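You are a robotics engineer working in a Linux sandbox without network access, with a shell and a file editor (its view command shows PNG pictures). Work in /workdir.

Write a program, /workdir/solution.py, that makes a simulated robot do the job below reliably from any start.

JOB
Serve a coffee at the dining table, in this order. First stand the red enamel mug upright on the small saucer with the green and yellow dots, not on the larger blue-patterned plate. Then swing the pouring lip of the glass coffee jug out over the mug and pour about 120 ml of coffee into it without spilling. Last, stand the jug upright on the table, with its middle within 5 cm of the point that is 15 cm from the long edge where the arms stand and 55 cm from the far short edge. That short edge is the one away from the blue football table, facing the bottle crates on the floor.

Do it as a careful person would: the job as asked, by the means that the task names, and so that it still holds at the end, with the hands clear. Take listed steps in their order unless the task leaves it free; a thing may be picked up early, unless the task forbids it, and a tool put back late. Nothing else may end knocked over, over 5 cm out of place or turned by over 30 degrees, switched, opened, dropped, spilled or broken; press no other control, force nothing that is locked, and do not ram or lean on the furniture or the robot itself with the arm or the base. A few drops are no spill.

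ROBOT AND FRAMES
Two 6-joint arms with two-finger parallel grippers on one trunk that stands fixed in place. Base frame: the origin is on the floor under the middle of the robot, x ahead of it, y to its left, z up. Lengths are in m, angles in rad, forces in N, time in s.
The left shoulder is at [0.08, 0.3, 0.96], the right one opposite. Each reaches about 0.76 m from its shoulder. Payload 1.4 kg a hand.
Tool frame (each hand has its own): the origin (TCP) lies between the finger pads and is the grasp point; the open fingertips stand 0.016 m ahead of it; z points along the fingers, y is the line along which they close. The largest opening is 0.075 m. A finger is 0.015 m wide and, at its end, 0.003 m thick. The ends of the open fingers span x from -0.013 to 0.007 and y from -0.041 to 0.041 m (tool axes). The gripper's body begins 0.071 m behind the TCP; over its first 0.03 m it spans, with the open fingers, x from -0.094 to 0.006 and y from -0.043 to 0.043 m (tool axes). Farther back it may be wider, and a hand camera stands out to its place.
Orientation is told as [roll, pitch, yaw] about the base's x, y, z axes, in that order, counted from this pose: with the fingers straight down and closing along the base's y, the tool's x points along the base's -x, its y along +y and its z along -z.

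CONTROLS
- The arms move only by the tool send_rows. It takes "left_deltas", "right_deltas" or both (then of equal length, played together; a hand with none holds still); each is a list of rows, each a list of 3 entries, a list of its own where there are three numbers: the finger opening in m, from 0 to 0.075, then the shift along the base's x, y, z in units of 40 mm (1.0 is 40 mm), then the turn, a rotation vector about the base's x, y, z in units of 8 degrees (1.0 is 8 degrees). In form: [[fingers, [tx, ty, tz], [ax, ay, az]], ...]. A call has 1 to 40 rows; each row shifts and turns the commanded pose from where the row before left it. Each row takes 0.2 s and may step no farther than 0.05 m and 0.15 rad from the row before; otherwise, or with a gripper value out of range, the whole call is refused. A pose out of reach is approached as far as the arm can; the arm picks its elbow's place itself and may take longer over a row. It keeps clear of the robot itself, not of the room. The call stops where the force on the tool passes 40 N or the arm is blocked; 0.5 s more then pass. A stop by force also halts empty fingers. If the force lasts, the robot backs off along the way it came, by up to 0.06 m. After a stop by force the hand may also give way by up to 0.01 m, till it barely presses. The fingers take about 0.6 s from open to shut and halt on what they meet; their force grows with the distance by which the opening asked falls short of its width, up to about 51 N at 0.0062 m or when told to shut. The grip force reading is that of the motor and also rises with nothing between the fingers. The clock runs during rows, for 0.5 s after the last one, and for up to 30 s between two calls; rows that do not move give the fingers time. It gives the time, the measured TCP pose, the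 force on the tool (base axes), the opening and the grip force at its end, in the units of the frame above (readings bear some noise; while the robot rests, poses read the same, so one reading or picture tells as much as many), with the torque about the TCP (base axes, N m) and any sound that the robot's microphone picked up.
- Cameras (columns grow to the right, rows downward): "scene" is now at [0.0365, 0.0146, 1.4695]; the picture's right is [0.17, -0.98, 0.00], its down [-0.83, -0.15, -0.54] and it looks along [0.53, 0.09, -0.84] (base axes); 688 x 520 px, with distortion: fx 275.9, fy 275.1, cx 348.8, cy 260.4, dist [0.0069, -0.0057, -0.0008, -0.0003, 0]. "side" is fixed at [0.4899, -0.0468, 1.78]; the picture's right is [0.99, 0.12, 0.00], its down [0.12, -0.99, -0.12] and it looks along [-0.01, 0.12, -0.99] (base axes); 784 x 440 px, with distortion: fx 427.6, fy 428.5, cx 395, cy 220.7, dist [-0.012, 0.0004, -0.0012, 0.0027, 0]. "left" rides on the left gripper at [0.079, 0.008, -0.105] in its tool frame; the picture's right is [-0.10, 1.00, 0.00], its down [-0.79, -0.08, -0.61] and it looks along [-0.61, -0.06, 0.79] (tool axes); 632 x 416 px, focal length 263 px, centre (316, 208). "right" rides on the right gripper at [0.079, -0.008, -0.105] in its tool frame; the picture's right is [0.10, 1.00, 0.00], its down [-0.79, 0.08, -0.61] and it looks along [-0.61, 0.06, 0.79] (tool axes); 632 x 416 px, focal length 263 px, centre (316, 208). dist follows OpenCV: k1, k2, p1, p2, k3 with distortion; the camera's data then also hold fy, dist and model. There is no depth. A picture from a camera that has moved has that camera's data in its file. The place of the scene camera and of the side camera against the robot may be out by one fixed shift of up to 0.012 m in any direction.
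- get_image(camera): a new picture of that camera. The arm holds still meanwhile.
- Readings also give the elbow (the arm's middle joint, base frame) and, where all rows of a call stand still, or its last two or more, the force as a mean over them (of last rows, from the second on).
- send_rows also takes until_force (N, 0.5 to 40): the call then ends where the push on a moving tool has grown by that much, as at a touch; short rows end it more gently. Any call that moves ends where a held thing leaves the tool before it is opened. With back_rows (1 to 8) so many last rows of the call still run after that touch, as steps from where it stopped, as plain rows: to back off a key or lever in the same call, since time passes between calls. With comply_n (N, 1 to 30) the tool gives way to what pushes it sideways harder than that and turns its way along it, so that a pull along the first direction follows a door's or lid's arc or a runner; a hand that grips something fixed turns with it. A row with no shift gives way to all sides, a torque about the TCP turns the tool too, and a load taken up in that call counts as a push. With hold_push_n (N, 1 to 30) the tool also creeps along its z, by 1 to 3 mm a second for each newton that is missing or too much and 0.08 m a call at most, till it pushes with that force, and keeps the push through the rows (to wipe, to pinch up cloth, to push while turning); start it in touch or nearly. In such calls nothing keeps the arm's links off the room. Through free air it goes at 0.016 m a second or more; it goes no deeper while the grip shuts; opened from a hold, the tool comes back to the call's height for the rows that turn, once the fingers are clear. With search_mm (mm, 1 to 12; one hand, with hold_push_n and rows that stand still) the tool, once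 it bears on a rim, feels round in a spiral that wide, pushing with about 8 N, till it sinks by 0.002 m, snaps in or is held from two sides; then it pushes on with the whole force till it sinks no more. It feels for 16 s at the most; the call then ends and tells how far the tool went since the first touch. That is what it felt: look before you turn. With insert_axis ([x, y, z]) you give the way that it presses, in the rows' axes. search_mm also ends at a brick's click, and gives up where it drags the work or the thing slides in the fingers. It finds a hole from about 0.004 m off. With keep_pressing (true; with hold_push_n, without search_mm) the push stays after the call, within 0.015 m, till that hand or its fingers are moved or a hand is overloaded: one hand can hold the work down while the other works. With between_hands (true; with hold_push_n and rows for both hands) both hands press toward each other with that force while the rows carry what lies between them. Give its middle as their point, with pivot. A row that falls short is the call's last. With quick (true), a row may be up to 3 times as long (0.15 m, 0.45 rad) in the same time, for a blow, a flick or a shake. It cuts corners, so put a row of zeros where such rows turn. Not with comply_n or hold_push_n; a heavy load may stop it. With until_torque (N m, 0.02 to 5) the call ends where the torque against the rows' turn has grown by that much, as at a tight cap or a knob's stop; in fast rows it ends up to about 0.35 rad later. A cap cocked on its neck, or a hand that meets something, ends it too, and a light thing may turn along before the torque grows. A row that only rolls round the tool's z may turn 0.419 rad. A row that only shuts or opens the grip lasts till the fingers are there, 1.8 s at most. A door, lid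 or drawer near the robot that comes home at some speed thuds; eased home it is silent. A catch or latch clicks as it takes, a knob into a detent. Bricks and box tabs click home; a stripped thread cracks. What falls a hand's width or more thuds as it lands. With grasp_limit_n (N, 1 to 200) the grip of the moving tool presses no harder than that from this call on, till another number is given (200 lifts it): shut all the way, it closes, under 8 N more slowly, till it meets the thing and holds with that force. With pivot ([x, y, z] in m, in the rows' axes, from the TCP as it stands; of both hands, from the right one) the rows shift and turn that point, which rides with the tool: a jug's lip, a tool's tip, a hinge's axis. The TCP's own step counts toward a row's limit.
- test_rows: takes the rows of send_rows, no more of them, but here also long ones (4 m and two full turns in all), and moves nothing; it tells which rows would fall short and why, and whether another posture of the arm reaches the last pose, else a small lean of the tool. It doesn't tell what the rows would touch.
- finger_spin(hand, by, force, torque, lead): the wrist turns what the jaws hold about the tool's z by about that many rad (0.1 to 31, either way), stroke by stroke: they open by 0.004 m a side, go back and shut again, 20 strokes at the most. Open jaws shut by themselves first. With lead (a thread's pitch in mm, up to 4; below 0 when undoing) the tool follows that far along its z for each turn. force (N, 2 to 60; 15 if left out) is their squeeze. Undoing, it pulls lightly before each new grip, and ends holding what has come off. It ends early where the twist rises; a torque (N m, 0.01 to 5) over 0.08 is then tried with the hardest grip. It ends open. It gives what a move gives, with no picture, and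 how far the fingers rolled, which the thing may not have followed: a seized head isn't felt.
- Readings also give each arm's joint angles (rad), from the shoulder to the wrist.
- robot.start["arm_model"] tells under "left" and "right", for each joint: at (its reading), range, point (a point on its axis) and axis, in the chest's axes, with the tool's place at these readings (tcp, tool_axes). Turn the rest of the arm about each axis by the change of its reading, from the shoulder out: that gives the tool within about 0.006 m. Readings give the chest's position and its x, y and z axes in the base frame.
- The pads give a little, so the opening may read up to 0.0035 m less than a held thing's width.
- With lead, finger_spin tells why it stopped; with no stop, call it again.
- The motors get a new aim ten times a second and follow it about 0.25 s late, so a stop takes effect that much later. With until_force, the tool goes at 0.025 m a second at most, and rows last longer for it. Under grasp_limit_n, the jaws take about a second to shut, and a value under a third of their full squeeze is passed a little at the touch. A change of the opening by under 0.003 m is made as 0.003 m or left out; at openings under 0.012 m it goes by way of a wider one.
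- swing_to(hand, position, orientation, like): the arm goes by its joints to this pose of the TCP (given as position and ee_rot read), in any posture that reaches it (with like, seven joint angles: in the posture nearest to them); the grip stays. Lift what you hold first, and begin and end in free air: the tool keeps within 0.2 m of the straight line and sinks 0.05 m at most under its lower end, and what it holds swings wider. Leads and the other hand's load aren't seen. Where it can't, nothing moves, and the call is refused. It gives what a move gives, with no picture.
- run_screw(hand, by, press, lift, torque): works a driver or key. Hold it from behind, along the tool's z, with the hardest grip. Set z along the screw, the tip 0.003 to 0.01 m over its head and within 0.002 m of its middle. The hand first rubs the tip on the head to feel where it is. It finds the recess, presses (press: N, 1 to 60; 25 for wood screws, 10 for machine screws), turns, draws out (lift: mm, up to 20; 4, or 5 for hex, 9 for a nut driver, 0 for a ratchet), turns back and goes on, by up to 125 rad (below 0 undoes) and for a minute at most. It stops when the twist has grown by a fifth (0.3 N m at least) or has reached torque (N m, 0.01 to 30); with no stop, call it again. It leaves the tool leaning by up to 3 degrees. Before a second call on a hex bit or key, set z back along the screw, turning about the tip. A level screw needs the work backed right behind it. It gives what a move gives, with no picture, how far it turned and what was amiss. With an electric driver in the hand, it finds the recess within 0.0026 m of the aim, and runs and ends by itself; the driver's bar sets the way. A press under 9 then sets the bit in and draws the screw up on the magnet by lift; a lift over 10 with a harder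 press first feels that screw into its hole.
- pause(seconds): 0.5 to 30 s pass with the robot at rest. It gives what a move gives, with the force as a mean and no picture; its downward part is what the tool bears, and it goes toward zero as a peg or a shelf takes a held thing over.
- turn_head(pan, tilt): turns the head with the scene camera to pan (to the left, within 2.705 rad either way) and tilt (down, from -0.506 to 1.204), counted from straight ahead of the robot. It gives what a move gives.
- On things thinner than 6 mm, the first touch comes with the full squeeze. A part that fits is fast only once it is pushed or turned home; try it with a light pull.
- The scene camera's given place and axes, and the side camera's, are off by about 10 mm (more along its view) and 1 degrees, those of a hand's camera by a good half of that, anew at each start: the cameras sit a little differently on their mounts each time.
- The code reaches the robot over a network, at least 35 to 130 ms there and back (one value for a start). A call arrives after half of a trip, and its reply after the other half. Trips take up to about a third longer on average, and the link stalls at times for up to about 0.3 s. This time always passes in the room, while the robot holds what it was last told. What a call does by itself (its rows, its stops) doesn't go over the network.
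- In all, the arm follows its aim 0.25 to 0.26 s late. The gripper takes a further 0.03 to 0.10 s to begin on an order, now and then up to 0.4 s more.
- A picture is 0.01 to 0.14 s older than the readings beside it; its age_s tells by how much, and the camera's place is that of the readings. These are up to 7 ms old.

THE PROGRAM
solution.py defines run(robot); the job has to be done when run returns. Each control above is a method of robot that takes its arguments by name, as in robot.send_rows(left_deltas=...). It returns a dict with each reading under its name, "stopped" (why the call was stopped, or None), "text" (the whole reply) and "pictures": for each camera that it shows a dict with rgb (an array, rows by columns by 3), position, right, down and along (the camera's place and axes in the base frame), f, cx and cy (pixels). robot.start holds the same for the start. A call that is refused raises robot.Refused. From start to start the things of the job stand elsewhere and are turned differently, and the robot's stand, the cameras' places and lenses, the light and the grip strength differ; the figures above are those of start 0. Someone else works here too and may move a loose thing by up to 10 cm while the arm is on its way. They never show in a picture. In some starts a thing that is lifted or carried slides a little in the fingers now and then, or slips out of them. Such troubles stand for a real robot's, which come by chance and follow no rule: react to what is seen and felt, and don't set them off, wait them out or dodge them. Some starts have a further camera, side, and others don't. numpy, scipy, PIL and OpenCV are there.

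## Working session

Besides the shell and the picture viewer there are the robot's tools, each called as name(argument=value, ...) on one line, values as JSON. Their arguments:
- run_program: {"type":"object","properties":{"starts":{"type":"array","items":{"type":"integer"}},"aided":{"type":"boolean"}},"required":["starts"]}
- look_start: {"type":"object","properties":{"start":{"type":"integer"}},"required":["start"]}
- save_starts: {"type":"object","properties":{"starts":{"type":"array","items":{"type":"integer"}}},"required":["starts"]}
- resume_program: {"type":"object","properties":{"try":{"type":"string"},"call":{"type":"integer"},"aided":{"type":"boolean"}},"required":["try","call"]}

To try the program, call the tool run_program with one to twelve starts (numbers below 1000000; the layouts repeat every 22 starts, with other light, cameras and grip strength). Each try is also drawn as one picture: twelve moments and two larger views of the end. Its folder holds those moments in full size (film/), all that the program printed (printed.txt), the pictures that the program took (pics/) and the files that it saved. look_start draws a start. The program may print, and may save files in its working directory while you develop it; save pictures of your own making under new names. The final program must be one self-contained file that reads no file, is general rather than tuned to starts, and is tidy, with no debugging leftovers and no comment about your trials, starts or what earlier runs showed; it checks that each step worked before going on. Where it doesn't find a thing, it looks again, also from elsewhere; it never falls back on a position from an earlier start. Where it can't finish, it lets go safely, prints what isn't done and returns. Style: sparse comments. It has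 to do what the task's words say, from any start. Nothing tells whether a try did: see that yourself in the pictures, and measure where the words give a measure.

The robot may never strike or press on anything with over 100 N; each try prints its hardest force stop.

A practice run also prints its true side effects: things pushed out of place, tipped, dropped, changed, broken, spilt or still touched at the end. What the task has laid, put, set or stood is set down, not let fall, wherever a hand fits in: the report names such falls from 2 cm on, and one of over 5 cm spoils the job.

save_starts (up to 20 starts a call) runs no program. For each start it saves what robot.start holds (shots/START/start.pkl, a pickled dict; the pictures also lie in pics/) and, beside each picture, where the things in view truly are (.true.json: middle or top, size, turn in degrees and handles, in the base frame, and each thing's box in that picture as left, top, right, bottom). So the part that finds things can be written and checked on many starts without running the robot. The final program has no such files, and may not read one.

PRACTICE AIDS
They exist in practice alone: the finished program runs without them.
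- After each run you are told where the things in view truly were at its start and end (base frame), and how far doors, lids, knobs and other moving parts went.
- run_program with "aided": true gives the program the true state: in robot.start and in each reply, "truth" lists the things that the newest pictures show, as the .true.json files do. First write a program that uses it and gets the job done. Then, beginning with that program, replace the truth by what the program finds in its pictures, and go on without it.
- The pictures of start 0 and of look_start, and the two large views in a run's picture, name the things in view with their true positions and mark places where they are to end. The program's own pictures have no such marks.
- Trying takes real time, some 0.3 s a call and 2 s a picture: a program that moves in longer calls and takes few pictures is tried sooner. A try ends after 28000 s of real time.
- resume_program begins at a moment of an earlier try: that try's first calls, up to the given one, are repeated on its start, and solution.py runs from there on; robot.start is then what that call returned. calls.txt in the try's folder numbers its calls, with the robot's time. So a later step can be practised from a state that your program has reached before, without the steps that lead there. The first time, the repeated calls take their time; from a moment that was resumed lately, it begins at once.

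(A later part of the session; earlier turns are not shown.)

```bash
cd /workdir && cat src/d_rig.py src/e_plan.py
```

```text
# ---------------------------------------------------------------- the robot

def step(a, b):
    return b.p - a.p, turn_vector(b.R @ a.R.T)


def stepped(pose, shift, twist):
    return Pose(pose.p + shift, turn(twist) @ pose.R)


def eased(knots, speed, spin, most):
    """Poses 0.2 s apart along straight legs, easing in and out; speed in m/s, spin in rad/s."""
    legs = [step(a, b) for a, b in zip(knots, knots[1:])]
    times = np.cumsum([0] + [max(norm(shift) / speed, norm(twist) / spin, 1e-3) for shift, twist in legs])
    ramp = min(3, int(times[-1] / 0.4))
    count = min(int(np.ceil(times[-1] / 0.2)) + ramp, most)
    pace = np.minimum(np.minimum(np.arange(1, count + 1), np.arange(count, 0, -1)), ramp + 1)
    path = []
    for t in times[-1] * np.cumsum(pace) / pace.sum():
        i = min(np.searchsorted(times, t), len(legs)) - 1
        part = (t - times[i]) / (times[i + 1] - times[i])
        path.append(stepped(knots[i], part * legs[i][0], part * legs[i][1]))
    return path


class Arm:
    """One arm. It keeps track of the commanded pose, which leads the measured one under a load."""

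    def __init__(self, rig, hand):
        self.rig, self.hand = rig, hand
        self.opening, self.gripped, self.load = OPEN, OPEN, NO_LOAD
        self.command = self.aim = self.pose
        self.mount, self.lens, self.failures = camera_mount(hand), None, []

    @property
    def pose(self):
        rolled = Rotation.from_euler("xyz", self.rig.state[self.hand + "_ee_rot"]).as_matrix()
        return Pose(self.rig.state[self.hand + "_position"], rolled @ FINGERS_DOWN)

    @property
    def width(self):
        return self.rig.state[self.hand + "_width"]

    @property
    def given(self):
        """How far the fingers have been pushed apart since they shut."""
        return max(0.0, self.width - self.gripped)

    def check_hold(self):
        if abs(self.width - self.gripped) > 0.0035:
            raise Trouble(f"the load has slipped in the {self.hand} hand")

    def trust(self, poses):
        """Less than 1 where the fingers would point as they did when something went wrong."""
        return np.prod([1 - 0.5 * soft(norm(poses.up - way), 0.5, 0.1) for way in self.failures], 0)

    def send(self, commands):
        """Play commanded poses, one a row."""
        rows = []
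        for command in commands:
            shift, twist = step(self.command, command)
            parts = int(max(norm(shift) / 0.049, norm(twist) / 0.148)) + 1
            rows += [[self.opening, (shift / parts / 0.04).tolist(), (twist / parts / rad(8)).tolist()]] * parts
            self.command = command
        for i in range(0, len(rows), 40):
            reply = self.rig.call("send_rows", **{self.hand + "_deltas": rows[i:i + 40]})
            if reply["stopped"]:
                self.command = self.aim = self.pose
                raise Trouble(f"the {self.hand} arm stopped: {reply['stopped']}")
            if any("out of reach" in key for key in reply):
                self.aim = self.pose
                self.command = braced(self.hand, self.aim, self.load)
                return

    def course(self, poses, speed, spin, most=80):
        path = eased([self.aim, *poses], speed, spin, most)
        self.aim = path[-1]
        return [braced(self.hand, pose, self.load) for pose in path]

    def shift_load(self, load, rows):
        """Commands that take a load up, or hand it over to the table, without moving the tool."""
        middle = (load if load.weight else self.load).middle
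        weights, self.load = np.linspace(self.load.weight, load.weight, rows + 1)[1:], load
        return [braced(self.hand, self.aim, Load(weight, middle)) for weight in weights]

    def move(self, *poses, speed=0.22, spin=0.7):
        commands = self.course(poses, speed, spin)
        self.send(commands + commands[-1:])

    def nudge(self, pose):
        """Move by what the measured pose lacks of `pose`."""
        self.move(stepped(self.aim, *step(self.pose, pose)), speed=0.05, spin=0.25)

    def settle(self, pose, within=0.0015):
        """Work off what friction leaves of a move."""
        for _ in range(3):
            shift, twist = step(self.pose, pose)
            if norm(shift) > within or norm(twist) > 8 * within:
                self.nudge(pose)

    def grip(self, opening):
        self.opening = opening
        self.send([self.command] * 4)
        self.gripped = self.width

    def calibrate(self, pictures):
        """Find the camera on the hand, and what it can see past the open fingers."""
        fit = fit_mount(self.hand, pictures)
        if fit.quality > 0.3:
            self.mount = fit.pose
        self.lens = View(pictures[-1])
        self.lens.pose = self.mount
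        for solid in hand_solids(OPEN):
            self.lens.cover(solid)

    def look(self):
        view = View(self.rig.picture(self.hand))
        view.hand = view.pose @ camera_mount(self.hand).inverse
        view.pose = view.hand @ self.mount
        for solid in hand_solids(self.width):
            view.cover(view.hand(solid))
        return view


class Rig:
    def __init__(self, robot):
        self.robot, self.state = robot, dict(robot.start)
        self.arms = [Arm(self, hand) for hand in SIDE]
        self.head_mount = Pose()

    def other(self, arm):
        return self.arms[arm is self.arms[0]]

    def call(self, control, **arguments):
        try:
            reply = getattr(self.robot, control)(**arguments)
        except self.robot.Refused as refusal:
            raise Trouble(f"{control} was refused: {refusal}") from refusal
        self.state.update(reply)
        return reply

    def picture(self, camera):
        return self.robot.get_image(camera=camera)["pictures"][camera]

    def look(self, pan, tilt=0.85):
        if norm(np.subtract(self.state["head pan, tilt"], [pan, tilt])) > 0.02:
            self.call("turn_head", pan=float(pan), tilt=tilt)
        view = View(self.picture("scene"))
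        view.pose = view.pose @ self.head_mount
        for arm in self.arms:
            view.cover_balls(arm_balls(arm.hand, arm.pose) + [0, 0, 0, 0.015])
        return view

# ---------------------------------------------------------------- planning
# An ease is 1 well within reach and clear of everything, and below 0 where a pose cannot be had.

HEAD_POLE = np.array([[0, 0, z, 0.07] for z in np.arange(0.9, 1.6, 0.1)])
TRUNK_FRONT = 0.22
HOPELESS = 50
PROGRESS = np.linspace(0, 1, 11)
STAND_OFF = 0.085
READY_TILT, LEAN = rad(25), rad(14)
FULCRUM = np.array([-0.056, 0, ROD_Z - ROD])


def strain(ease):
    return 9 * (1 - np.clip(ease, -1, 1)) ** 3 + HOPELESS * (ease < 0)


class Room:
    """The space left by the table, the job's things, the arms, and all else on the table that is not wood."""

    def __init__(self, rig, table, view, things):
        self.rig, self.table, self.things = rig, table, things
        for thing in things:
            view.cover_balls(thing.pose.place(thing.balls) + [0, 0, 0, 0.014])
        r, g, b = tones(view, table)
        foreign = np.float32(cv2.blur(np.hypot((g - 0.55 * r - 0.45 * b) / 0.08, (r - b) / 0.22), (3, 3)) > 1)
        foreign = cv2.morphologyEx(foreign, cv2.MORPH_OPEN, np.ones((3, 3)))
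        self.corner = np.r_[-TABLE_HALF - 0.1, 0]
        cells = self.corner + 0.01 * np.moveaxis(np.indices((105, 165, 30)), 0, -1)
        solid = (probe(view, foreign, table(cells)) > 0.5) & (abs(cells) < [*TABLE_HALF - 0.03, 0.16]).all(-1)
        solid[..., 0] = binary_opening(solid[..., 0], np.ones((2, 2))) & (table(cells[:, :, 0])[..., 0] > TRUNK_FRONT)
        self.distances = 0.01 * distance_transform_edt(~np.logical_and.accumulate(solid, 2))

    def clearance(self, balls, skip=(), extra=HEAD_POLE):
        cells = np.moveaxis(self.table.inverse(balls[..., :3]) - self.corner, -1, 0) / 0.01
        clutter = map_coordinates(self.distances, cells, order=1, mode="nearest") - balls[..., 3]
        known = [thing.pose.place(thing.balls) for thing in self.things if thing not in skip]
        return np.minimum(clutter.min(-1), gap(balls, np.vstack([*known, extra])))

    def arm_clearance(self, arm, poses, skip=()):
        balls, other = arm_balls(arm.hand, poses), self.rig.other(arm)
        local = self.table.inverse(balls[..., :3])
        outside = np.concatenate([abs(local[..., :2]) - TABLE_HALF, local[..., 2:]], -1).clip(0)
        robot = np.vstack([HEAD_POLE, arm_balls(other.hand, other.pose)])
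        return np.minimum((norm(outside) - balls[..., 3]).min(-1), self.clearance(balls, skip, robot))

    def ease(self, arm, poses, skip=(), load=NO_LOAD):
        reach = np.minimum(slack(arm.hand, poses), slack(arm.hand, braced(arm.hand, poses, load)))
        return np.minimum(reach / 0.2, self.arm_clearance(arm, poses, skip) / 0.03).clip(max=1) * arm.trust(poses)

    def elbow_room(self, thing, poses, skip=()):
        """How far a thing stays from all others and from the table's edges."""
        inside = (TABLE_HALF - abs(self.table.inverse(poses.p)[..., :2])).min(-1) - 0.04
        return np.minimum(self.clearance(poses.place(thing.balls), (thing, *skip)), inside)

    def squeeze(self, thing, routes, skip=()):
        """The cost of routes that pass nearer to something than they begin and end."""
        room = self.elbow_room(thing, routes, skip)
        wanted = np.minimum(np.minimum(room[..., :1], room[..., -1:]), 0.03)
        return 150 * (wanted - room).clip(0).max(-1)


def backed_off(grip, distance=STAND_OFF):
    """On the way to a grip, along the middle line of the wedge-shaped fingers."""
    return grip @ Pose([-min(0.36 * distance, 0.018), 0, -distance])


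def free_way(room, arm, goal):
    """Poses along a swing of the joints, bent as little as keeps the arm clear."""
    first, last = (joints_for(arm.hand, pose)[0] for pose in (arm.aim, goal))
    t = np.linspace(0, 1, 21)[:, None]
    bends = np.stack(combinations((0, -0.25, -0.5, 0.25), (0, -0.12, -0.25, -0.5, -0.8), (0, -0.2, 0.3, 0.6),
                                  (0, 0.4), [0], [0]), 1)
    angles = first + t * (last - first) + sin(pi * t) * bends[:, None]
    poses = chain(arm.hand, angles)[0]
    clear = room.arm_clearance(arm, poses)
    gone = np.pad(norm(np.diff(poses.p, axis=1)).cumsum(1), ((0, 0), (1, 0)))
    wanted = np.minimum(np.minimum(clear[:, :1] + 0.3 * gone, clear[:, -1:] + 0.3 * (gone[:, -1:] - gone)), 0.05)
    limits = np.minimum(angles - np.maximum(JOINT_LOW, [-3, -3, 0.35, -3, -3, -3]), JOINT_HIGH - angles).min(-1)
    cost = 100 * (wanted - clear).clip(0).max(1) + norm(bends) + HOPELESS * (limits[:, 1:-1].min(1) < 0)
    return [*poses[cost.argmin(), 1:-1], goal]


def routes_from(start, places, turns, bows):
    """Routes of an upright thing, each bowed out of the straight line."""
    line_to = start.p + PROGRESS[:, None] * (places - start.p)[..., None, :]
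    return upright(line_to + sin(pi * PROGRESS)[:, None] * bows[:, None], start.yaw + np.outer(turns, PROGRESS))


def bowed_routes(room, thing, places, turns, costs, skip=()):
    """The cheapest routes of a thing to any of these places and turns."""
    i, bow = combinations(np.arange(len(turns)), (0, -0.04, -0.08, 0.04))
    routes = routes_from(thing.pose, (places + 0 * level(turns))[i], turns[i], along(room.table.R[:, 0], bow))
    costs = costs[i] + 8 * abs(bow) + room.squeeze(thing, routes + thing.lift * Z, skip)
    best = np.argsort(costs)[:24]
    return routes[best], costs[best]


Stroke = namedtuple("Stroke", "cost arm grip route whole")


def plan_stroke(room, thing, routes, costs):
    """The pinch on the rim that takes a thing farthest along one of its routes."""
    side, dip, angle = combinations((-1, 1), rad([42, 50, 58, 68]), rad(np.arange(0, 360, 10)))
    grips = Pose(thing.pinch[0] * level(angle + side * pi / 2) + thing.pinch[1] * Z,
                 turn(level(angle), side * thing.lean) @ pointing(angle, dip))
    short = np.where(PROGRESS < 1, 1.5 + 5 * (1 - PROGRESS) + HOPELESS * (room.elbow_room(thing, routes) < 0.015), 0)
    short[:, 0] = HOPELESS
    strokes = []
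    for arm in room.rig.arms:
        tools = thing.pose @ grips
        first = np.min([room.ease(arm, tools, [thing]), room.ease(arm, backed_off(tools), [thing]),
                        gap(grips.place(HAND_BALLS), thing.balls[2:]) / 0.012], 0)
        fit = np.argsort(strain(first))[:70]
        held = grips[fit][:, None]
        ease = room.ease(arm, routes[:, None] @ held + thing.lift / 2 * Z, [thing], Load(thing.weight, held.inverse(MIDDLE)))
        ease = np.minimum(np.minimum.accumulate(ease, -1), first[fit, None])
        cost = (costs[:, None] + short)[:, None] + strain(ease) + 3 * (dip[fit, None] - rad(54)) ** 2
        route, grip, end = np.unravel_index(cost.argmin(), cost.shape)
        strokes.append(Stroke(cost.min(), arm, held[grip, 0], routes[route, :end + 1], PROGRESS[end] == 1))
    best = min(strokes, key=lambda stroke: stroke.cost)
    if best.cost >= HOPELESS:
        raise Trouble(f"no hand can move the {thing.name} by its rim")
    return best


def plan_watch(room, arm, target, wanted, busy, blockers, lowest, facing=None):
    """A pose from which this hand's camera sees the wanted points, clear of the busy balls; and its cost."""
    yaw, elevation, distance, aside, roll = combinations(
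        bearing(arm.hand, target) + rad(np.arange(-90, 91, 10)), lowest + rad([0, 6, 12]), (0.25, 0.3, 0.35, 0.41),
        (-0.45, 0, 0.45), rad([-75, -50, -25, 0, 25, 50, 75]))
    sight = Pose(target, pointing(yaw, elevation, roll)).back(distance)
    poses = sight @ Pose(R=turn(X, aside) @ turn(Y, rad(15))) @ Pose(-arm.mount.p)
    cost = 5 * (distance - 0.25) + 0.6 * abs(aside) + 0.3 * abs(roll) + (elevation - lowest)
    if facing is not None:
        cost += 4 * (abs(wrap(yaw - facing)) - rad(55)).clip(0) ** 2 + HOPELESS * (abs(wrap(yaw - facing)) > rad(95))
    cost += strain(np.minimum(slack(arm.hand, poses) / 0.15, room.clearance(arm_balls(arm.hand, poses)) / 0.04))
    keep = np.argsort(cost)[:800]
    poses, sight, cost = poses[keep], sight[keep], cost[keep]
    cost += strain((gap(arm_balls(arm.hand, poses), busy) - 0.03) / 0.07) + strain(arm.trust(poses))
    cost += 6 * (1 - arm.lens.shows(arm.lens.project(poses.inverse[:, None](wanted))).mean(1))
    cost += 60 * (-gap(sight.place(np.outer(np.arange(0.03, 0.2, 0.03), [0, 0, 1, 0.15])), blockers)).clip(0)
    return poses[cost.argmin()], cost.min()


def handle_grip(hand, dip):
    """Fingers above and below the whole of the handle's top bar, from the side that faces the robot."""
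    axes = turn(X, dip) @ pointing(-pi / 2, 0, -pi / 2) @ turn(Y, rad(-27))
    return as_right(hand, Pose([-0.0845, 0, ROD_Z], axes).back(-0.024))


def tipped(angle):
    """The jug tipped forward over the lower finger."""
    return Pose().turned(turn(Y, angle), FULCRUM)


def pouring(rim, azimuth, tilt):
    """The jug's pose with its lip over the mug, as low as its belly allows."""
    height = np.interp(tilt, rad([25, 40, 48, 55, 65, 75]), [0.125, 0.078, 0.063, 0.055, 0.046, 0.041])
    return Pose(rim + along(Z, height) - 0.008 * level(azimuth), turn(Z, azimuth) @ turn(Y, tilt)) @ Pose(-JUG_LIP)


def pour_poses(rim, azimuth):
    """The jug's poses from its arrival to the steepest tilt."""
    jugs = pouring(rim, azimuth, np.r_[READY_TILT, READY_TILT, rad([43, 55, 68, 78])])
    return jugs @ tipped(np.r_[-READY_TILT - LEAN, np.zeros(5)])


def lowest_of_rim(jug):
    return jug(JUG_LIP * Z) + JUG_LIP[0] * unit(jug.up[2] * jug.up - Z)


def pour_costs(room, arm, jug, rim, grip, azimuths):
    """The arm stalls where it has to rest with too much sag, so that counts as well."""
    tools = pour_poses(rim, azimuths[:, None]) @ grip
    load = Load(jug.weight, grip.inverse(MIDDLE))
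    sag = norm(braced(arm.hand, tools, load).p - tools.p)[:, :4].max(1)
    return strain(np.minimum(room.ease(arm, tools, [jug], load).min(1), (0.073 - sag) / 0.014))


def watch_pour(room, arm, jug, rim, grip, azimuth):
    jugs = pour_poses(rim, azimuth)
    hands = arm_balls(arm.hand, jugs @ grip)
    busy = np.concatenate([hands, jugs.place(jug.balls)], 1).reshape(-1, 4)
    wanted = np.vstack([rim + ring(0.05, 0, 12), jugs[2](ring(0.05, 0.094)), jugs[2](ring(0.05, 0.02))])
    return plan_watch(room, room.rig.other(arm), rim, wanted, busy, hands[2], rad(47), azimuth + pi)


Pour = namedtuple("Pour", "cost arm grip azimuth")


def plan_pour(room, jug, rim):
    """Which hand pours, with which grip and toward where, so that the other can watch."""
    options = []
    for arm in room.rig.arms:
        azimuths = -SIDE[arm.hand] * rad(np.arange(0, 150, 6))
        for dip in rad([0, 8, 16]):
            grip = handle_grip(arm.hand, dip)
            costs = pour_costs(room, arm, jug, rim, grip, azimuths) + 2.5 * (arm.hand == "left") - dip
            options += [Pour(cost, arm, grip, azimuth) for cost, azimuth in zip(costs, azimuths) if cost < HOPELESS]
    best = Pour(HOPELESS, None, None, None)
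    for option in sorted(options, key=lambda option: option.cost)[:24]:
        if option.cost + 1 < best.cost:
            cost = option.cost + watch_pour(room, option.arm, jug, rim, option.grip, option.azimuth)[1]
            best = option._replace(cost=cost) if cost < best.cost else best
    if not best.arm:
        raise Trouble("neither hand can pour where the mug stands")
    return best


def stand_costs(room, arm, jug, grip, stands, lean=LEAN):
    """The cost of taking the jug up, or setting it down, by its handle at these poses."""
    tools, load = stands @ grip, Load(jug.weight, grip.inverse(MIDDLE))
    return strain(np.min([room.ease(arm, backed_off(tools), [jug]), room.ease(arm, tools, [jug], load),
                          room.ease(arm, stands @ tipped(-lean) @ grip + 0.06 * Z, [jug], load)], 0))


def free_stands(room, jug, place):
    """Poses for the jug at and around a place, and how cramped each one is."""
    x, y, yaw = combinations(np.arange(-4, 5) * 0.03, np.arange(-8, 9) * 0.04, rad(np.arange(-180, 180, 10)))
    stands = upright(place + np.c_[x, y, 0 * x] @ room.table.R.T, yaw)
    spare = room.elbow_room(jug, stands)
    return stands[spare > 0.005], 60 * (0.035 - spare[spare > 0.005]).clip(0)


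def plan_carry(room, arm, jug, grip, stand, ready, lean=LEAN):
    """The jug's poses from just above its stand to over the mug, and their cost.

    It leans back on the way, so that it stays on the fingers and keeps its coffee should the grip give.
    """
    rise, bow, hop = combinations((0.04, 0.08, 0.12), (0, -0.05, 0.05), (0, 0.04))
    over, bows = ready @ tipped(-READY_TILT), along(room.table.R[:, 0], bow) + along(Z, hop)
    routes = routes_from(stand, over.p, wrap(over.yaw - stand.yaw) + 0 * bow, bows)
    routes = (routes + along(Z, np.outer(rise, 1 - PROGRESS))) @ tipped(-lean)
    ease = room.ease(arm, routes @ grip, [jug], Load(jug.weight, grip.inverse(MIDDLE))).min(1)
    cost = strain(ease) + room.squeeze(jug, routes) + 6 * (rise + abs(bow) + hop)
    return [stand @ tipped(-lean) + 0.03 * Z, *routes[cost.argmin()]], cost.min()
```

```bash
cd /workdir && cat src/c_things.py dev/hook.py
```

```text
# ---------------------------------------------------------------- the things
# Each has its origin under its middle. The mug's handle points along x, the jug's along -x.

TABLE_Z = 0.76
TABLE_AHEAD = np.array([0.82, -0.05, TABLE_Z])
TABLE_HALF, TABLE_LEG = np.array([0.42, 0.72]), np.array([0.335, 0.63])
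MUG_RIM, MUG_TOP, MUG_BORE, MUG_FLOOR = 0.0394, 0.0783, 0.0365, 0.004
JUG_LIP = np.array([0.046, 0, 0.105])
SEAT, MIDDLE = 0.008 * Z, 0.04 * Z
ROD, ROD_Z, ROD_END = 0.0072, 0.0945, -0.1019


def mug_body(eye):
    facing, wall = heading(eye), line(0.012 * Z, 0.06 * Z, 8)
    return np.vstack([tube(*arc(MUG_RIM, MUG_TOP, facing, pi, 36), 0.0022, eye, DARK),
                      tube(*wall, np.interp(wall[0][:, 2], [0.01, 0.07], [0.0368, 0.0397]), eye, RED),
                      stroke(*arc(0.0376, 0.002, facing, 1.0, 14), Z, RED)])


def mug_handle(eye):
    corners = [(0.048, 0, 0.0615), (0.069, 0, 0.058), (0.072, 0, 0.036), (0.05, 0, 0.022)]
    return np.vstack([tube(*line(a, b, 4), 0.004, eye, RED) for a, b in zip(corners, corners[1:])])


def saucer_body(eye):
    return np.vstack([stroke(*arc(0.078, 0.0225, 0, pi, 48), -level(np.linspace(-pi, pi, 48)), COOL),
                      tube(*arc(0.0475, 0.009, 0, pi, 12), 0.001, eye, DARK)])


def jug_body(eye):
    facing, near = heading(eye), np.arccos(min(0.0502 / np.hypot(*eye[:2]), 1)) - 0.25
    belly = line(0.01 * Z, 0.04 * Z, 5)
    return np.vstack([stroke(*arc(0.0502, 0.0863, facing, near, 16), Z, SOOTY),
                      stroke(*arc(0.0502, 0.1013, facing, near, 16), -Z, SOOTY),
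                      stroke(*arc(0.0502, 0.0863, facing + pi, 1.0, 12), Z, DARK),
                      stroke(*arc(0.0511, 0.1011, facing + pi, 1.2, 16), -Z, DARK),
                      tube(*line(0.0863 * Z, 0.1013 * Z, 2), 0.0502, eye, DARK),
                      tube(*belly, np.interp(belly[0][:, 2], [0.01, 0.04], [0.0488, 0.0559]), eye, DARK),
                      stroke(*arc(0.0457, 0.003, facing, 0.9, 10), Z, DARK)])


def jug_handle(eye):
    x, z = ROD_END + 0.016, ROD_Z - 0.016
    points, tangents = (part[:, [0, 2, 1]] for part in arc(0.016, 0, 0.75 * pi, pi / 4, 4))
    return np.vstack([tube(*line((-0.056, 0, ROD_Z), (x, 0, ROD_Z), 6), ROD, eye, DARK),
                      tube(points + [x, 0, z], tangents, ROD, eye, DARK),
                      tube(*line((ROD_END, 0, z), (ROD_END, 0, 0.029), 8), ROD, eye, DARK)])


# Likenesses take the logarithms of red, green and blue, less those of the table's wood.
def like_wood(r, g, b):
    return soft(abs(g - 0.55 * r - 0.45 * b), 0.06, 0.015) * soft(abs(r - b), 0.7, 0.4) * soft(r, -0.9, -0.5)


def like_enamel(r, g, b):
    return soft(r - 1.5 * g + 0.5 * b, 0.2, 0.45)


def like_china(r, g, b):
    return soft(b - r, 0.2, 0.4) * soft(b, 0.3, 0.55)


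def like_dots(r, g, b):
    return soft(g - 0.45 * r - 0.55 * b, 0.02, 0.1) * soft(g, -0.2, 0.1)


def like_coffee(r, g, b):
    return soft(r, -0.3, -0.8) * soft(r - g, 0.15, 0.0)


class Thing:
    """What a thing looks like, the balls that hold it (body first), and where it was last seen.

    Its wall is pinched at the radius and height `pinch`, where it leans inward by `lean`.
    """
    handle, pose, plain = None, None, 0.5

    def outline(self, eye):
        return np.vstack([self.body(eye), self.handle(eye)]) if self.handle else self.body(eye)


class Mug(Thing):
    name, body, handle = "mug", staticmethod(mug_body), staticmethod(mug_handle)
    weight, lift, pinch, lean = 1.8, 0.045, (0.038, 0.064), rad(-2)
    balls = np.array([[0, 0, 0.025, 0.045], [0, 0, 0.058, 0.045], [0.055, 0, 0.042, 0.028]])
    probes = [(like_enamel, np.vstack([ring(0.028, 0.012), ring(0.028, 0.04), ring(0.025, 0.07)]), 1.0),
              (like_enamel, ring(0.085, 0.04, 12), -1.0)]


class Saucer(Thing):
    name, body, plain = "saucer", staticmethod(saucer_body), 0.38
    balls = np.array([[*point, 0.025] for point in ring(0.058, 0.005, 10)])
    probes = [(like_china, ring(0.062, 0.016, 16), 0.6), (like_china, ring(0.095, 0.02, 16), -0.8),
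              (like_dots, np.vstack([ring(0.012, 0.008, 6), ring(0.024, 0.008), ring(0.037, 0.008, 11)]), 0.6)]


class Jug(Thing):
    name, body, handle = "jug", staticmethod(jug_body), staticmethod(jug_handle)
    weight, lift, pinch, lean = 8.2, 0.015, (0.048, 0.088), rad(13)
    balls = np.array([[0, 0, 0.04, 0.058], [0, 0, 0.075, 0.058], [-0.085, 0, 0.088, 0.026], [-0.1, 0, 0.045, 0.02]])
    probes = [(like_coffee, np.vstack([ring(0.04, 0.012), ring(0.03, 0.03), ring(0.05, 0.094, 12)]), 1.0),
              (like_coffee, ring(0.1, 0.05, 12), -1.0)]


def top_grid(pitch):
    x, y = (np.arange(pitch - half, half, pitch) for half in TABLE_HALF)
    return np.stack(np.broadcast_arrays(x[:, None], y, 0.0), -1).reshape(-1, 3)


def tones(view, table):
    logs, spots = np.log(view.rgb + 8), view.project(table(top_grid(0.03)))
    if view.shows(spots).sum() < 10:
        return np.zeros((3,) + logs.shape[:2], np.float32)
    return np.moveaxis(logs - np.median(view.colours(spots[view.shows(spots)], logs), 0), -1, 0)


def probe(view, image, points):
    pixels = view.project(points)
    return view.colours(pixels, image) * view.shows(pixels)


def step_strength(inner, outer):
    """How plainly wood gives way to something else, at each of several distances from an edge."""
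    return soft(norm(inner - outer), 0.2, 1.2).min(0)


def rough_table(view, tone, wood, colour):
    """The top's direction from its planks; its place from its edges and its two near legs."""
    r, g, b = tone
    cells = np.stack(np.broadcast_arrays(*np.ogrid[-0.7:0.7:0.005, -1.3:1.3:0.005], 0.0), -1)
    middle = cells[70:210, 160:360] + TABLE_AHEAD
    slope = np.gradient(view.colours(view.project(middle), g))
    doubled = (slope[0] + 1j * slope[1]) ** 2 * cv2.erode(probe(view, wood, middle), np.ones((3, 3)))
    frame = upright(TABLE_AHEAD, np.angle((doubled / (abs(doubled) + 0.001)).sum()) / 2)

    pixels = view.project(frame(cells))
    flat, woody, shown = view.colours(pixels, colour), view.colours(pixels, wood), view.shows(pixels)
    score, half = 0, np.rint(TABLE_HALF / 0.005).astype(int)
    for axis, sign in ((0, -1), (0, 1), (1, -1), (1, 1)):
        inner, outer = (np.array([np.roll(flat, s * sign * k, axis) for k in (1, 2, 4)]) for s in (1, -1))
        edge = step_strength(inner, outer) * np.roll(woody, 4 * sign, axis) * np.roll(shown, -4 * sign, axis)
        length, play = np.ones((2, 2), int)
        length[axis], play[1 - axis] = 2 * half[1 - axis], 7
        side = cv2.blur(cv2.dilate(edge, np.ones(play[::-1])), length.tolist(), borderType=cv2.BORDER_CONSTANT)
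        score = score + np.roll(side, -sign * half[axis], axis)
    dark = soft(g, -0.2, -0.9) * soft(r - b, -0.4, -0.2)
    legs = sum(probe(view, dark, frame(cells - depth * Z)) for depth in (0.4, 0.52, 0.64)) / 3
    legs -= np.maximum(np.roll(legs, 30, 1), np.roll(legs, -30, 1))
    for sign in (-1, 1):
        score += 0.5 * np.roll(legs.clip(0), np.rint(TABLE_LEG * [1, sign] / 0.005).astype(int), (0, 1))
    inside = (abs(cells[..., :2]) < [0.28, 0.58]).all(-1)
    return frame @ Pose(cells[inside][score[inside].argmax()])


def find_table(view):
    """The table top as a rectangle of colour steps. It also levels the camera's pose."""
    r, g, b = tone = tones(view, Pose(TABLE_AHEAD))
    wood = cv2.blur(like_wood(r, g, b), (5, 5))
    colour = cv2.medianBlur(np.dstack([(g - 0.55 * r - 0.45 * b) / 0.05, g / 0.2, (r - b) / 0.25]), 3)
    start = rough_table(view, tone, wood, colour)
    corners = np.r_[TABLE_HALF, 0] * [[-1, -1, 0], [1, -1, 0], [1, 1, 0], [-1, 1, 0], [-1, -1, 0]]
    edge, onward = np.hstack([line(a, b, 50) for a, b in zip(corners, corners[1:])])

    def placed(v):
        table = upright(start.p + v[..., :3] * [1, 1, 0], start.yaw + v[..., 5])
        return table, (table + v[..., :3] * Z).turned(turn(v[..., 3:] * [1, 1, 0]), view.pose.p)

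    spread, dice = np.array([0.03, 0.03, 0.012, 0.012, 0.012, 0.025]), np.random.default_rng(0)
    best = spread * dice.normal(size=(40, 6))
    for blur in np.geomspace(0.012, 0.001, 16):
        tries = dice.multivariate_normal(best.mean(0), 1.6 * np.cov(best.T), 240)
        offsets = np.multiply.outer(np.outer([1, -1], blur + np.array([0.003, 0.009, 0.017])), np.cross(Z, onward))
        pixels = view.project(placed(tries)[1][:, None]((edge + offsets)[:, :, None]))
        seen = view.shows(pixels).all((0, 1)) * view.colours(pixels[0, -1], wood)
        steps = np.array([[view.colours(line_of_pixels, colour) for line_of_pixels in side] for side in pixels])
        merit = (step_strength(*steps) * seen).mean(-1)
        best = tries[np.argsort(0.003 * norm(tries / spread) ** 2 - merit)[:40]]
    table, seen = placed(best.mean(0))
    view.pose = table @ seen.inverse @ view.pose
    return Fit(table, np.median(merit))


def candidates(view, table, thing, count=3):
    """The places on the table whose colours are most like the thing's."""
    places, colours = table(top_grid(0.01)), tones(view, table)
    score = sum(weight * probe(view, like(*colours), places[:, None] + points).mean(1)
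                for like, points, weight in thing.probes)
    found = []
    while len(found) < count and score.max() > 0.3:
        best = places[score.argmax()]
        found.append(Fit(Pose(best), score.max()))
        score[norm(places - best) < 0.06] = 0
    return found


def contrast(view, outline, pose):
    seen = trace(view, outline, pose)
    if not len(seen.points):
        return 0.0
    inner, outer = (view.colours(seen.pixels + s * seen.normals) for s in (-1.5, 1.5))
    return np.clip(((inner - outer) * seen.tints).sum(1) / (outer.mean(1) + 25), -0.3, 0.3).sum()


def with_handle(view, thing, pose):
    """The pose turned about its own axis to where the handle shows best."""
    if not thing.handle:
        return pose
    turns = [pose @ upright(0 * Z, yaw) for yaw in rad(np.arange(0, 360, 3))]
    return max(turns, key=lambda turned: contrast(view, thing.handle, turned))


# How far to search in pixels, the shift and turn to expect, and how often to shake a poor fit loose.
Search = namedtuple("Search", "window spread shakes")
FROM_ABOVE = Search(12, np.array([0.02, 0.02, 0.003, 0.02, 0.02, 0.02]), 0)
FIRST_LOOK = Search(90, np.array([0.03, 0.03, 0.03, 0.06, 0.06, 0.12]), 30)
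NEXT_LOOK = Search(22, np.array([0.006, 0.006, 0.006, 0.04, 0.04, 0.04]), 20)


def fit_near(view, outline, guess, search):
    """The best fit near a guess; the farther from it a fit lies, the more it has to show."""
    def judged(start):
        fit = refine([view], outline, start, search.spread, prior=Pose(start.p, guess.R))
        if not fit.pose:
            return fit
        change = np.r_[fit.pose(CENTRE) - guess(CENTRE), turn_vector(fit.pose.R @ guess.R.T)] / search.spread
        return Fit(fit.pose, fit.quality - min(0.015 * change @ change, 0.12))

    starts = sweep(view, outline, guess, search.window, np.arange(-3, 4) * search.window / 4000, 5)
    best, dice = best_of(map(judged, [guess, *starts])), np.random.default_rng(0)
    for _ in range(search.shakes):
        if best.pose and best.quality < 0.58:
            centre, (shift, twist) = best.pose(CENTRE), dice.normal(size=(2, 3))
            shaken = best.pose.turned(turn(twist * search.spread[3:]), centre) + 0.002 * shift
            best = best_of([best, judged(shaken + 0.04 * dice.normal() * (centre - view.pose.p))])
    return best


def coffee_in_jug(view, pose):
    """The height of the coffee, from the far edge of its surface."""
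    def surface(z):
        radius = np.interp(z, [0.01, 0.04, 0.05, 0.086], [0.0488, 0.0559, 0.0555, 0.047])
        return lambda eye: stroke(*arc(radius, z, heading(eye) + pi, 1.1, 30), -Z, DARK)

    heights = np.arange(0.02, 0.075, 0.0005)
    steps = np.array([contrast(view, surface(z), pose) for z in heights])
    return np.average(heights, weights=(steps - 0.7 * steps.max()).clip(1e-9))


def coffee_in_mug(view, pose):
    """The millilitres in the mug, from where the far wall turns from dark to red."""
    heights = np.arange(0.002, 0.07, 0.0005)
    facing = heading(pose.inverse(view.pose.p))
    wall = pose(ring(MUG_BORE, 0, 72)[27:45] @ turn(Z, facing + pi).T + along(Z, heights)[:, None])
    rgb = view.colours(view.project(wall))
    red = np.median(rgb[..., 0] - rgb[..., 1], axis=1)
    steps = red[8:] - red[:-8]
    if steps.max() < 0.4 * red[-40:].mean():
        return 0.0
    height = np.average(heights[4:-4], weights=(steps - 0.6 * steps.max()).clip(0))
    return max(0.0, 1e6 * pi * MUG_BORE ** 2 * (height - MUG_FLOOR))

import pickle as _pk, time as _time, traceback as _tb, sys as _sys, builtins as _bi
np.set_printoptions(precision=3,suppress=True,linewidth=200)
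class Spy:
    def __init__(s,robot):
        s._r=robot; s.start=robot.start; s.Refused=robot.Refused; s.log=[('start',dict(robot.start))]; s.T={}; s.t=0; s._note(robot.start)
    def _note(s,r):
        s.t=r.get('time',s.t)
        for t in r.get('truth',[]) or []: s.T[t['name']]=t
    def __getattr__(s,n):
        f=getattr(s._r,n)
        def g(**k):
            r=f(**k); d=dict(r); d['args']=k; s.log.append(('pic' if n=='get_image' else n,d)); s._note(r)
            odd=[(key[:5],str(r[key])[:110]) for key in r if ('reach' in key or 'sound' in key or key=='stopped') and r[key]]
            if odd: _p('!!',odd)
            return r
        return g
_S=None; _L=[]; _POUR=[]
def _p(*a): _L.append(' '.join(map(str,('[%d %.0fs]'%(len(_S.log)-1,_S.t),*a))))
def print(*a): _p('>>>',*a); _bi.print('[%d]'%(len(_S.log)-1),*a)
def _D(x): return int(round(np.degrees(x)))
def _PS(p): return '(%.3f %.3f %.3f y%d t%d)'%(*p.p,_D(p.yaw),_D(p.tilt))
def _mm(v): return np.round(np.asarray(v)*1000).astype(int)
def _wrap(cls,name,after=None,before=None):
    f=getattr(cls,name) if cls else globals()[name]
    def g(*a,**k):
        if before: before(*a,**k)
        r=f(*a,**k)
        if after: after(r,*a,**k)
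        return r
    setattr(cls,name,g) if cls else globals().__setitem__(name,g)
_Q=[0]; _SEEN={}; _J=[None]
_wrap(None,'fit_near',lambda r,*a,**k:_Q.__setitem__(0,r.quality))
_wrap(None,'fit_mount',lambda r,h,p:_p('mount',h,'q%.2f'%r.quality))
_wrap(None,'find_table',lambda r,v:_p('table',_PS(r.pose),'q%.2f'%r.quality))
_wrap(Job,'survey',lambda r,j:(_J.__setitem__(0,j),_p('survey',*[t.name+_PS(t.pose) for t in j.things],'goal',j.table(JUG_GOAL)[:2],'depth %.1f'%(1e3*j.depths[-1]))))
def _true(n):
    t=_S.T[n]
    if n=='coffee jug': return Pose(t['centre'],turn(Z,rad(t['yaw']+90))@turn(Y,rad(t['tilt'])))@Pose([0.0275,0,-0.0525])
    return upright([*t['centre'][:2],t['foot_top_z'][0]],rad(t['yaw']))@Pose([-0.0185*(n=='enamel mug'),0,0])
_see=see
def see(v,t,o,g,w):
    try: r=_see(v,t,o,g,w)
    except Trouble: _p('  see FAIL',t.name,'q%.2f'%_Q[0]); raise
    _SEEN[t.name]=r
    if t.name=='jug' and o is jug_body:
        x='true %s tilt %s'%(_mm(_true('coffee jug')(JUG_LIP)-_true('enamel mug')(MUG_TOP*Z)),_S.T['coffee jug']['tilt']) if 'coffee jug' in _S.T else ''
        _p('  lip q%.2f'%_Q[0],_mm(lowest_of_rim(r)-_SEEN['mug'].p-MUG_TOP*Z),'tilt %.1f'%np.degrees(r.tilt),'guess %.1f'%np.degrees(g.tilt),x)
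    else: _p('  see',t.name,'q%.2f'%_Q[0],_mm(r.p-g.p),'y%d'%_D(wrap(r.yaw-g.yaw)),'t%.1f'%np.degrees(r.tilt),*([_mm(_SEEN['mug'].p-r(SEAT))] if t.name=='saucer' else []))
    return r
_wrap(Job,'take',lambda r,j,a,t,g,*x:_p('took',t.name,a.hand,'w',a.width,'off',_mm(r[1].p-g.p),np.round(np.degrees(turn_vector(r[1].R@g.R.T)))))
_wrap(Job,'shift',None,lambda j,t,s,*x:_p('shift',t.name,s.arm.hand,'cost %.1f'%s.cost,'dip',_D(np.arcsin(-s.grip.up[2])),'head',_D(heading((t.pose@s.grip).up)),'->',_PS(s.route[-1]),s.whole))
_wrap(Job,'carry',lambda r,j,a,*x,**k:_p('carried',a.hand,'w',a.width,'err',_mm(a.pose.p-a.aim.p),np.round(np.degrees(step(a.aim,a.pose)[1])),'gap',_mm(norm(a.pose.p-a.command.p)),'F',j.rig.state[a.hand+'_contact_force']))
_wrap(Job,'in_hand',lambda r,j,a,h:_p('in hand q%.2f w'%_Q[0],a.width,_mm(r.p-h.p),np.round(np.degrees(turn_vector(r.R@h.R.T)))))
_wrap(None,'plan_pour',lambda r,*a:_p('plan',r.arm.hand,'cost %.1f'%r.cost,'az',_D(r.azimuth),'dip',_D(np.arcsin(-r.grip.up[2]))))
_wrap(None,'coffee_in_mug',lambda r,*a:_p('  ml %.1f'%r))
def _dose(j,a,h,az,rest,amount):
    _POUR.append(round(j.poured))
    _p('dose',np.round(amount),'had %.1f'%j.poured,'onset %.1f'%np.degrees(j.onset),'rest %.1f'%np.degrees(rest),'felt %.1f'%np.degrees((a.pose@h.inverse).tilt),'seen %.1f'%np.degrees(_SEEN['jug'].tilt),'true',_S.T.get('coffee jug',{}).get('tilt'),'w',a.width,'gap',_mm(norm(a.pose.p-a.command.p)))
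_wrap(Job,'dose',None,_dose)
_run=run
def run(robot):
    global _S
    _S=Spy(robot); t0=_time.process_time()
    try: _run(_S)
    except Exception: _tb.print_exc(file=_sys.stdout)
    finally:
        _pk.dump(_S.log,open('log.pkl','wb')); print('END cpu %.0f'%(_time.process_time()-t0),'ml',_POUR,_J[0] and round(_J[0].poured)); open('trace.txt','w').write('\n'.join(_L)+'\n')
```

run_program(starts=[12,14,15,16])

```text
start 12: the program ran to its end; ended at 255 s after 153 calls; force stops 0; side effects: none; picture: runs/042_start12/film.png
truly, at the start (base frame, m): enamel mug middle [0.588, 0.334, 0.799], turned -110.0 degrees; painted saucer middle [0.555, 0.06, 0.772], turned -23.0 degrees; coffee jug middle [0.689, -0.202, 0.812], turned -91.0 degrees; dining table top [0.85, -0.15, 0.76], turned 0.0 degrees; four-six domino middle [0.573, -0.525, 0.765], turned 146.0 degrees; six-six domino middle [0.652, -0.514, 0.765], turned -169.0 degrees; blue-rimmed glass middle [0.675, 0.47, 0.818], turned 10.0 degrees; blank-one domino middle [0.578, -0.606, 0.765], turned -111.0 degrees; one-three domino middle [0.66, -0.598, 0.765], turned 95.0 degrees; one-two domino middle [0.586, -0.686, 0.765], turned 72.0 degrees
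truly, at the end (base frame, m): enamel mug middle [0.527, 0.054, 0.807], turned -169.0 degrees; painted saucer middle [0.555, 0.06, 0.772], turned -23.0 degrees; coffee jug middle [0.578, -0.323, 0.812], turned -95.0 degrees; dining table top [0.85, -0.15, 0.76], turned 0.0 degrees; four-six domino middle [0.573, -0.525, 0.765], turned 146.0 degrees; blank-one domino middle [0.578, -0.606, 0.765], turned -111.0 degrees
[111] the jug is not where it was expected
[130] the right arm stopped: stopped in row 12 (right hand): the held thing left the tool; the commanded pose is now the measured one
[153] END cpu 26 ml [0, 72] 118

start 14: the program ran to its end; ended at 219 s after 126 calls; force stops 0; side effects: none; picture: runs/042_start14/film.png
truly, at the start (base frame, m): enamel mug middle [0.662, 0.3, 0.799], turned -28.0 degrees; painted saucer middle [0.54, 0.077, 0.772], turned -91.0 degrees; coffee jug middle [0.672, -0.138, 0.812], turned -86.0 degrees; dining table top [0.9, 0.05, 0.76], turned 0.0 degrees; four-six domino middle [0.623, -0.325, 0.765], turned 146.0 degrees; one-two domino middle [0.636, -0.486, 0.765], turned 72.0 degrees; six-six domino middle [0.702, -0.314, 0.765], turned -169.0 degrees; one-three domino middle [0.71, -0.398, 0.765], turned 95.0 degrees; two-six domino middle [0.625, -0.568, 0.765], turned 58.0 degrees; two-five domino middle [0.713, -0.483, 0.765], turned 116.0 degrees; blank-two domino middle [0.785, -0.318, 0.765], turned 143.0 degrees; three-four domino middle [0.786, -0.4, 0.765], turned 100.0 degrees; two-two domino middle [0.716, -0.577, 0.765], turned -17.0 degrees; blank-three domino middle [0.785, -0.477, 0.765], turned 155.0 degrees
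truly, at the end (base frame, m): enamel mug middle [0.551, 0.074, 0.807], turned -9.0 degrees; painted saucer middle [0.54, 0.077, 0.772], turned -91.0 degrees; coffee jug middle [0.616, -0.119, 0.812], turned -49.0 degrees; dining table top [0.9, 0.05, 0.76], turned 0.0 degrees
[126] END cpu 22 ml [0, 54, 110] 123

start 15: the program ran to its end; ended at 222 s after 128 calls; force stops 0; side effects: none; picture: runs/042_start15/film.png
truly, at the start (base frame, m): enamel mug middle [0.561, 0.198, 0.799], turned 27.0 degrees; painted saucer middle [0.552, 0.021, 0.772], turned -105.0 degrees; coffee jug middle [0.617, -0.304, 0.812], turned -105.0 degrees; four-six domino middle [0.623, -0.525, 0.765], turned 146.0 degrees; blue-rimmed glass middle [0.725, 0.47, 0.818], turned 10.0 degrees; six-six domino middle [0.702, -0.514, 0.765], turned -169.0 degrees; blank-one domino middle [0.628, -0.606, 0.765], turned -111.0 degrees; green chilli sauce bottle middle [0.784, 0.18, 0.837], turned -90.0 degrees; one-three domino middle [0.71, -0.598, 0.765], turned 95.0 degrees
truly, at the end (base frame, m): enamel mug middle [0.566, 0.01, 0.807], turned -29.0 degrees; painted saucer middle [0.552, 0.021, 0.772], turned -105.0 degrees; coffee jug middle [0.614, -0.326, 0.812], turned -85.0 degrees
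[19] the mug is not where it was expected
[36] the left arm stopped: stopped in row 13 (left hand): the held thing left the tool; the commanded pose is now the measured one
[128] END cpu 23 ml [0, 56] 119

start 16: the program ran to its end; ended at 177 s after 106 calls; force stops 0; side effects: none; picture: runs/042_start16/film.png
truly, at the start (base frame, m): enamel mug middle [0.551, 0.201, 0.799], turned 127.0 degrees; painted saucer middle [0.559, -0.03, 0.772], turned 180.0 degrees; coffee jug middle [0.592, -0.32, 0.812], turned -178.0 degrees; dining table top [0.9, -0.15, 0.76], turned 0.0 degrees; four-six domino middle [0.623, -0.525, 0.765], turned 146.0 degrees; blue-rimmed glass middle [0.725, 0.47, 0.818], turned 10.0 degrees; six-six domino middle [0.702, -0.514, 0.765], turned -169.0 degrees; blank-one domino middle [0.628, -0.606, 0.765], turned -111.0 degrees; one-three domino middle [0.71, -0.598, 0.765], turned 95.0 degrees
truly, at the end (base frame, m): enamel mug middle [0.536, -0.022, 0.807], turned 165.0 degrees; painted saucer middle [0.559, -0.03, 0.772], turned 180.0 degrees; coffee jug middle [0.618, -0.322, 0.812], turned -70.0 degrees; dining table top [0.9, -0.15, 0.76], turned 0.0 degrees
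[106] END cpu 17 ml [0, 57] 123
```

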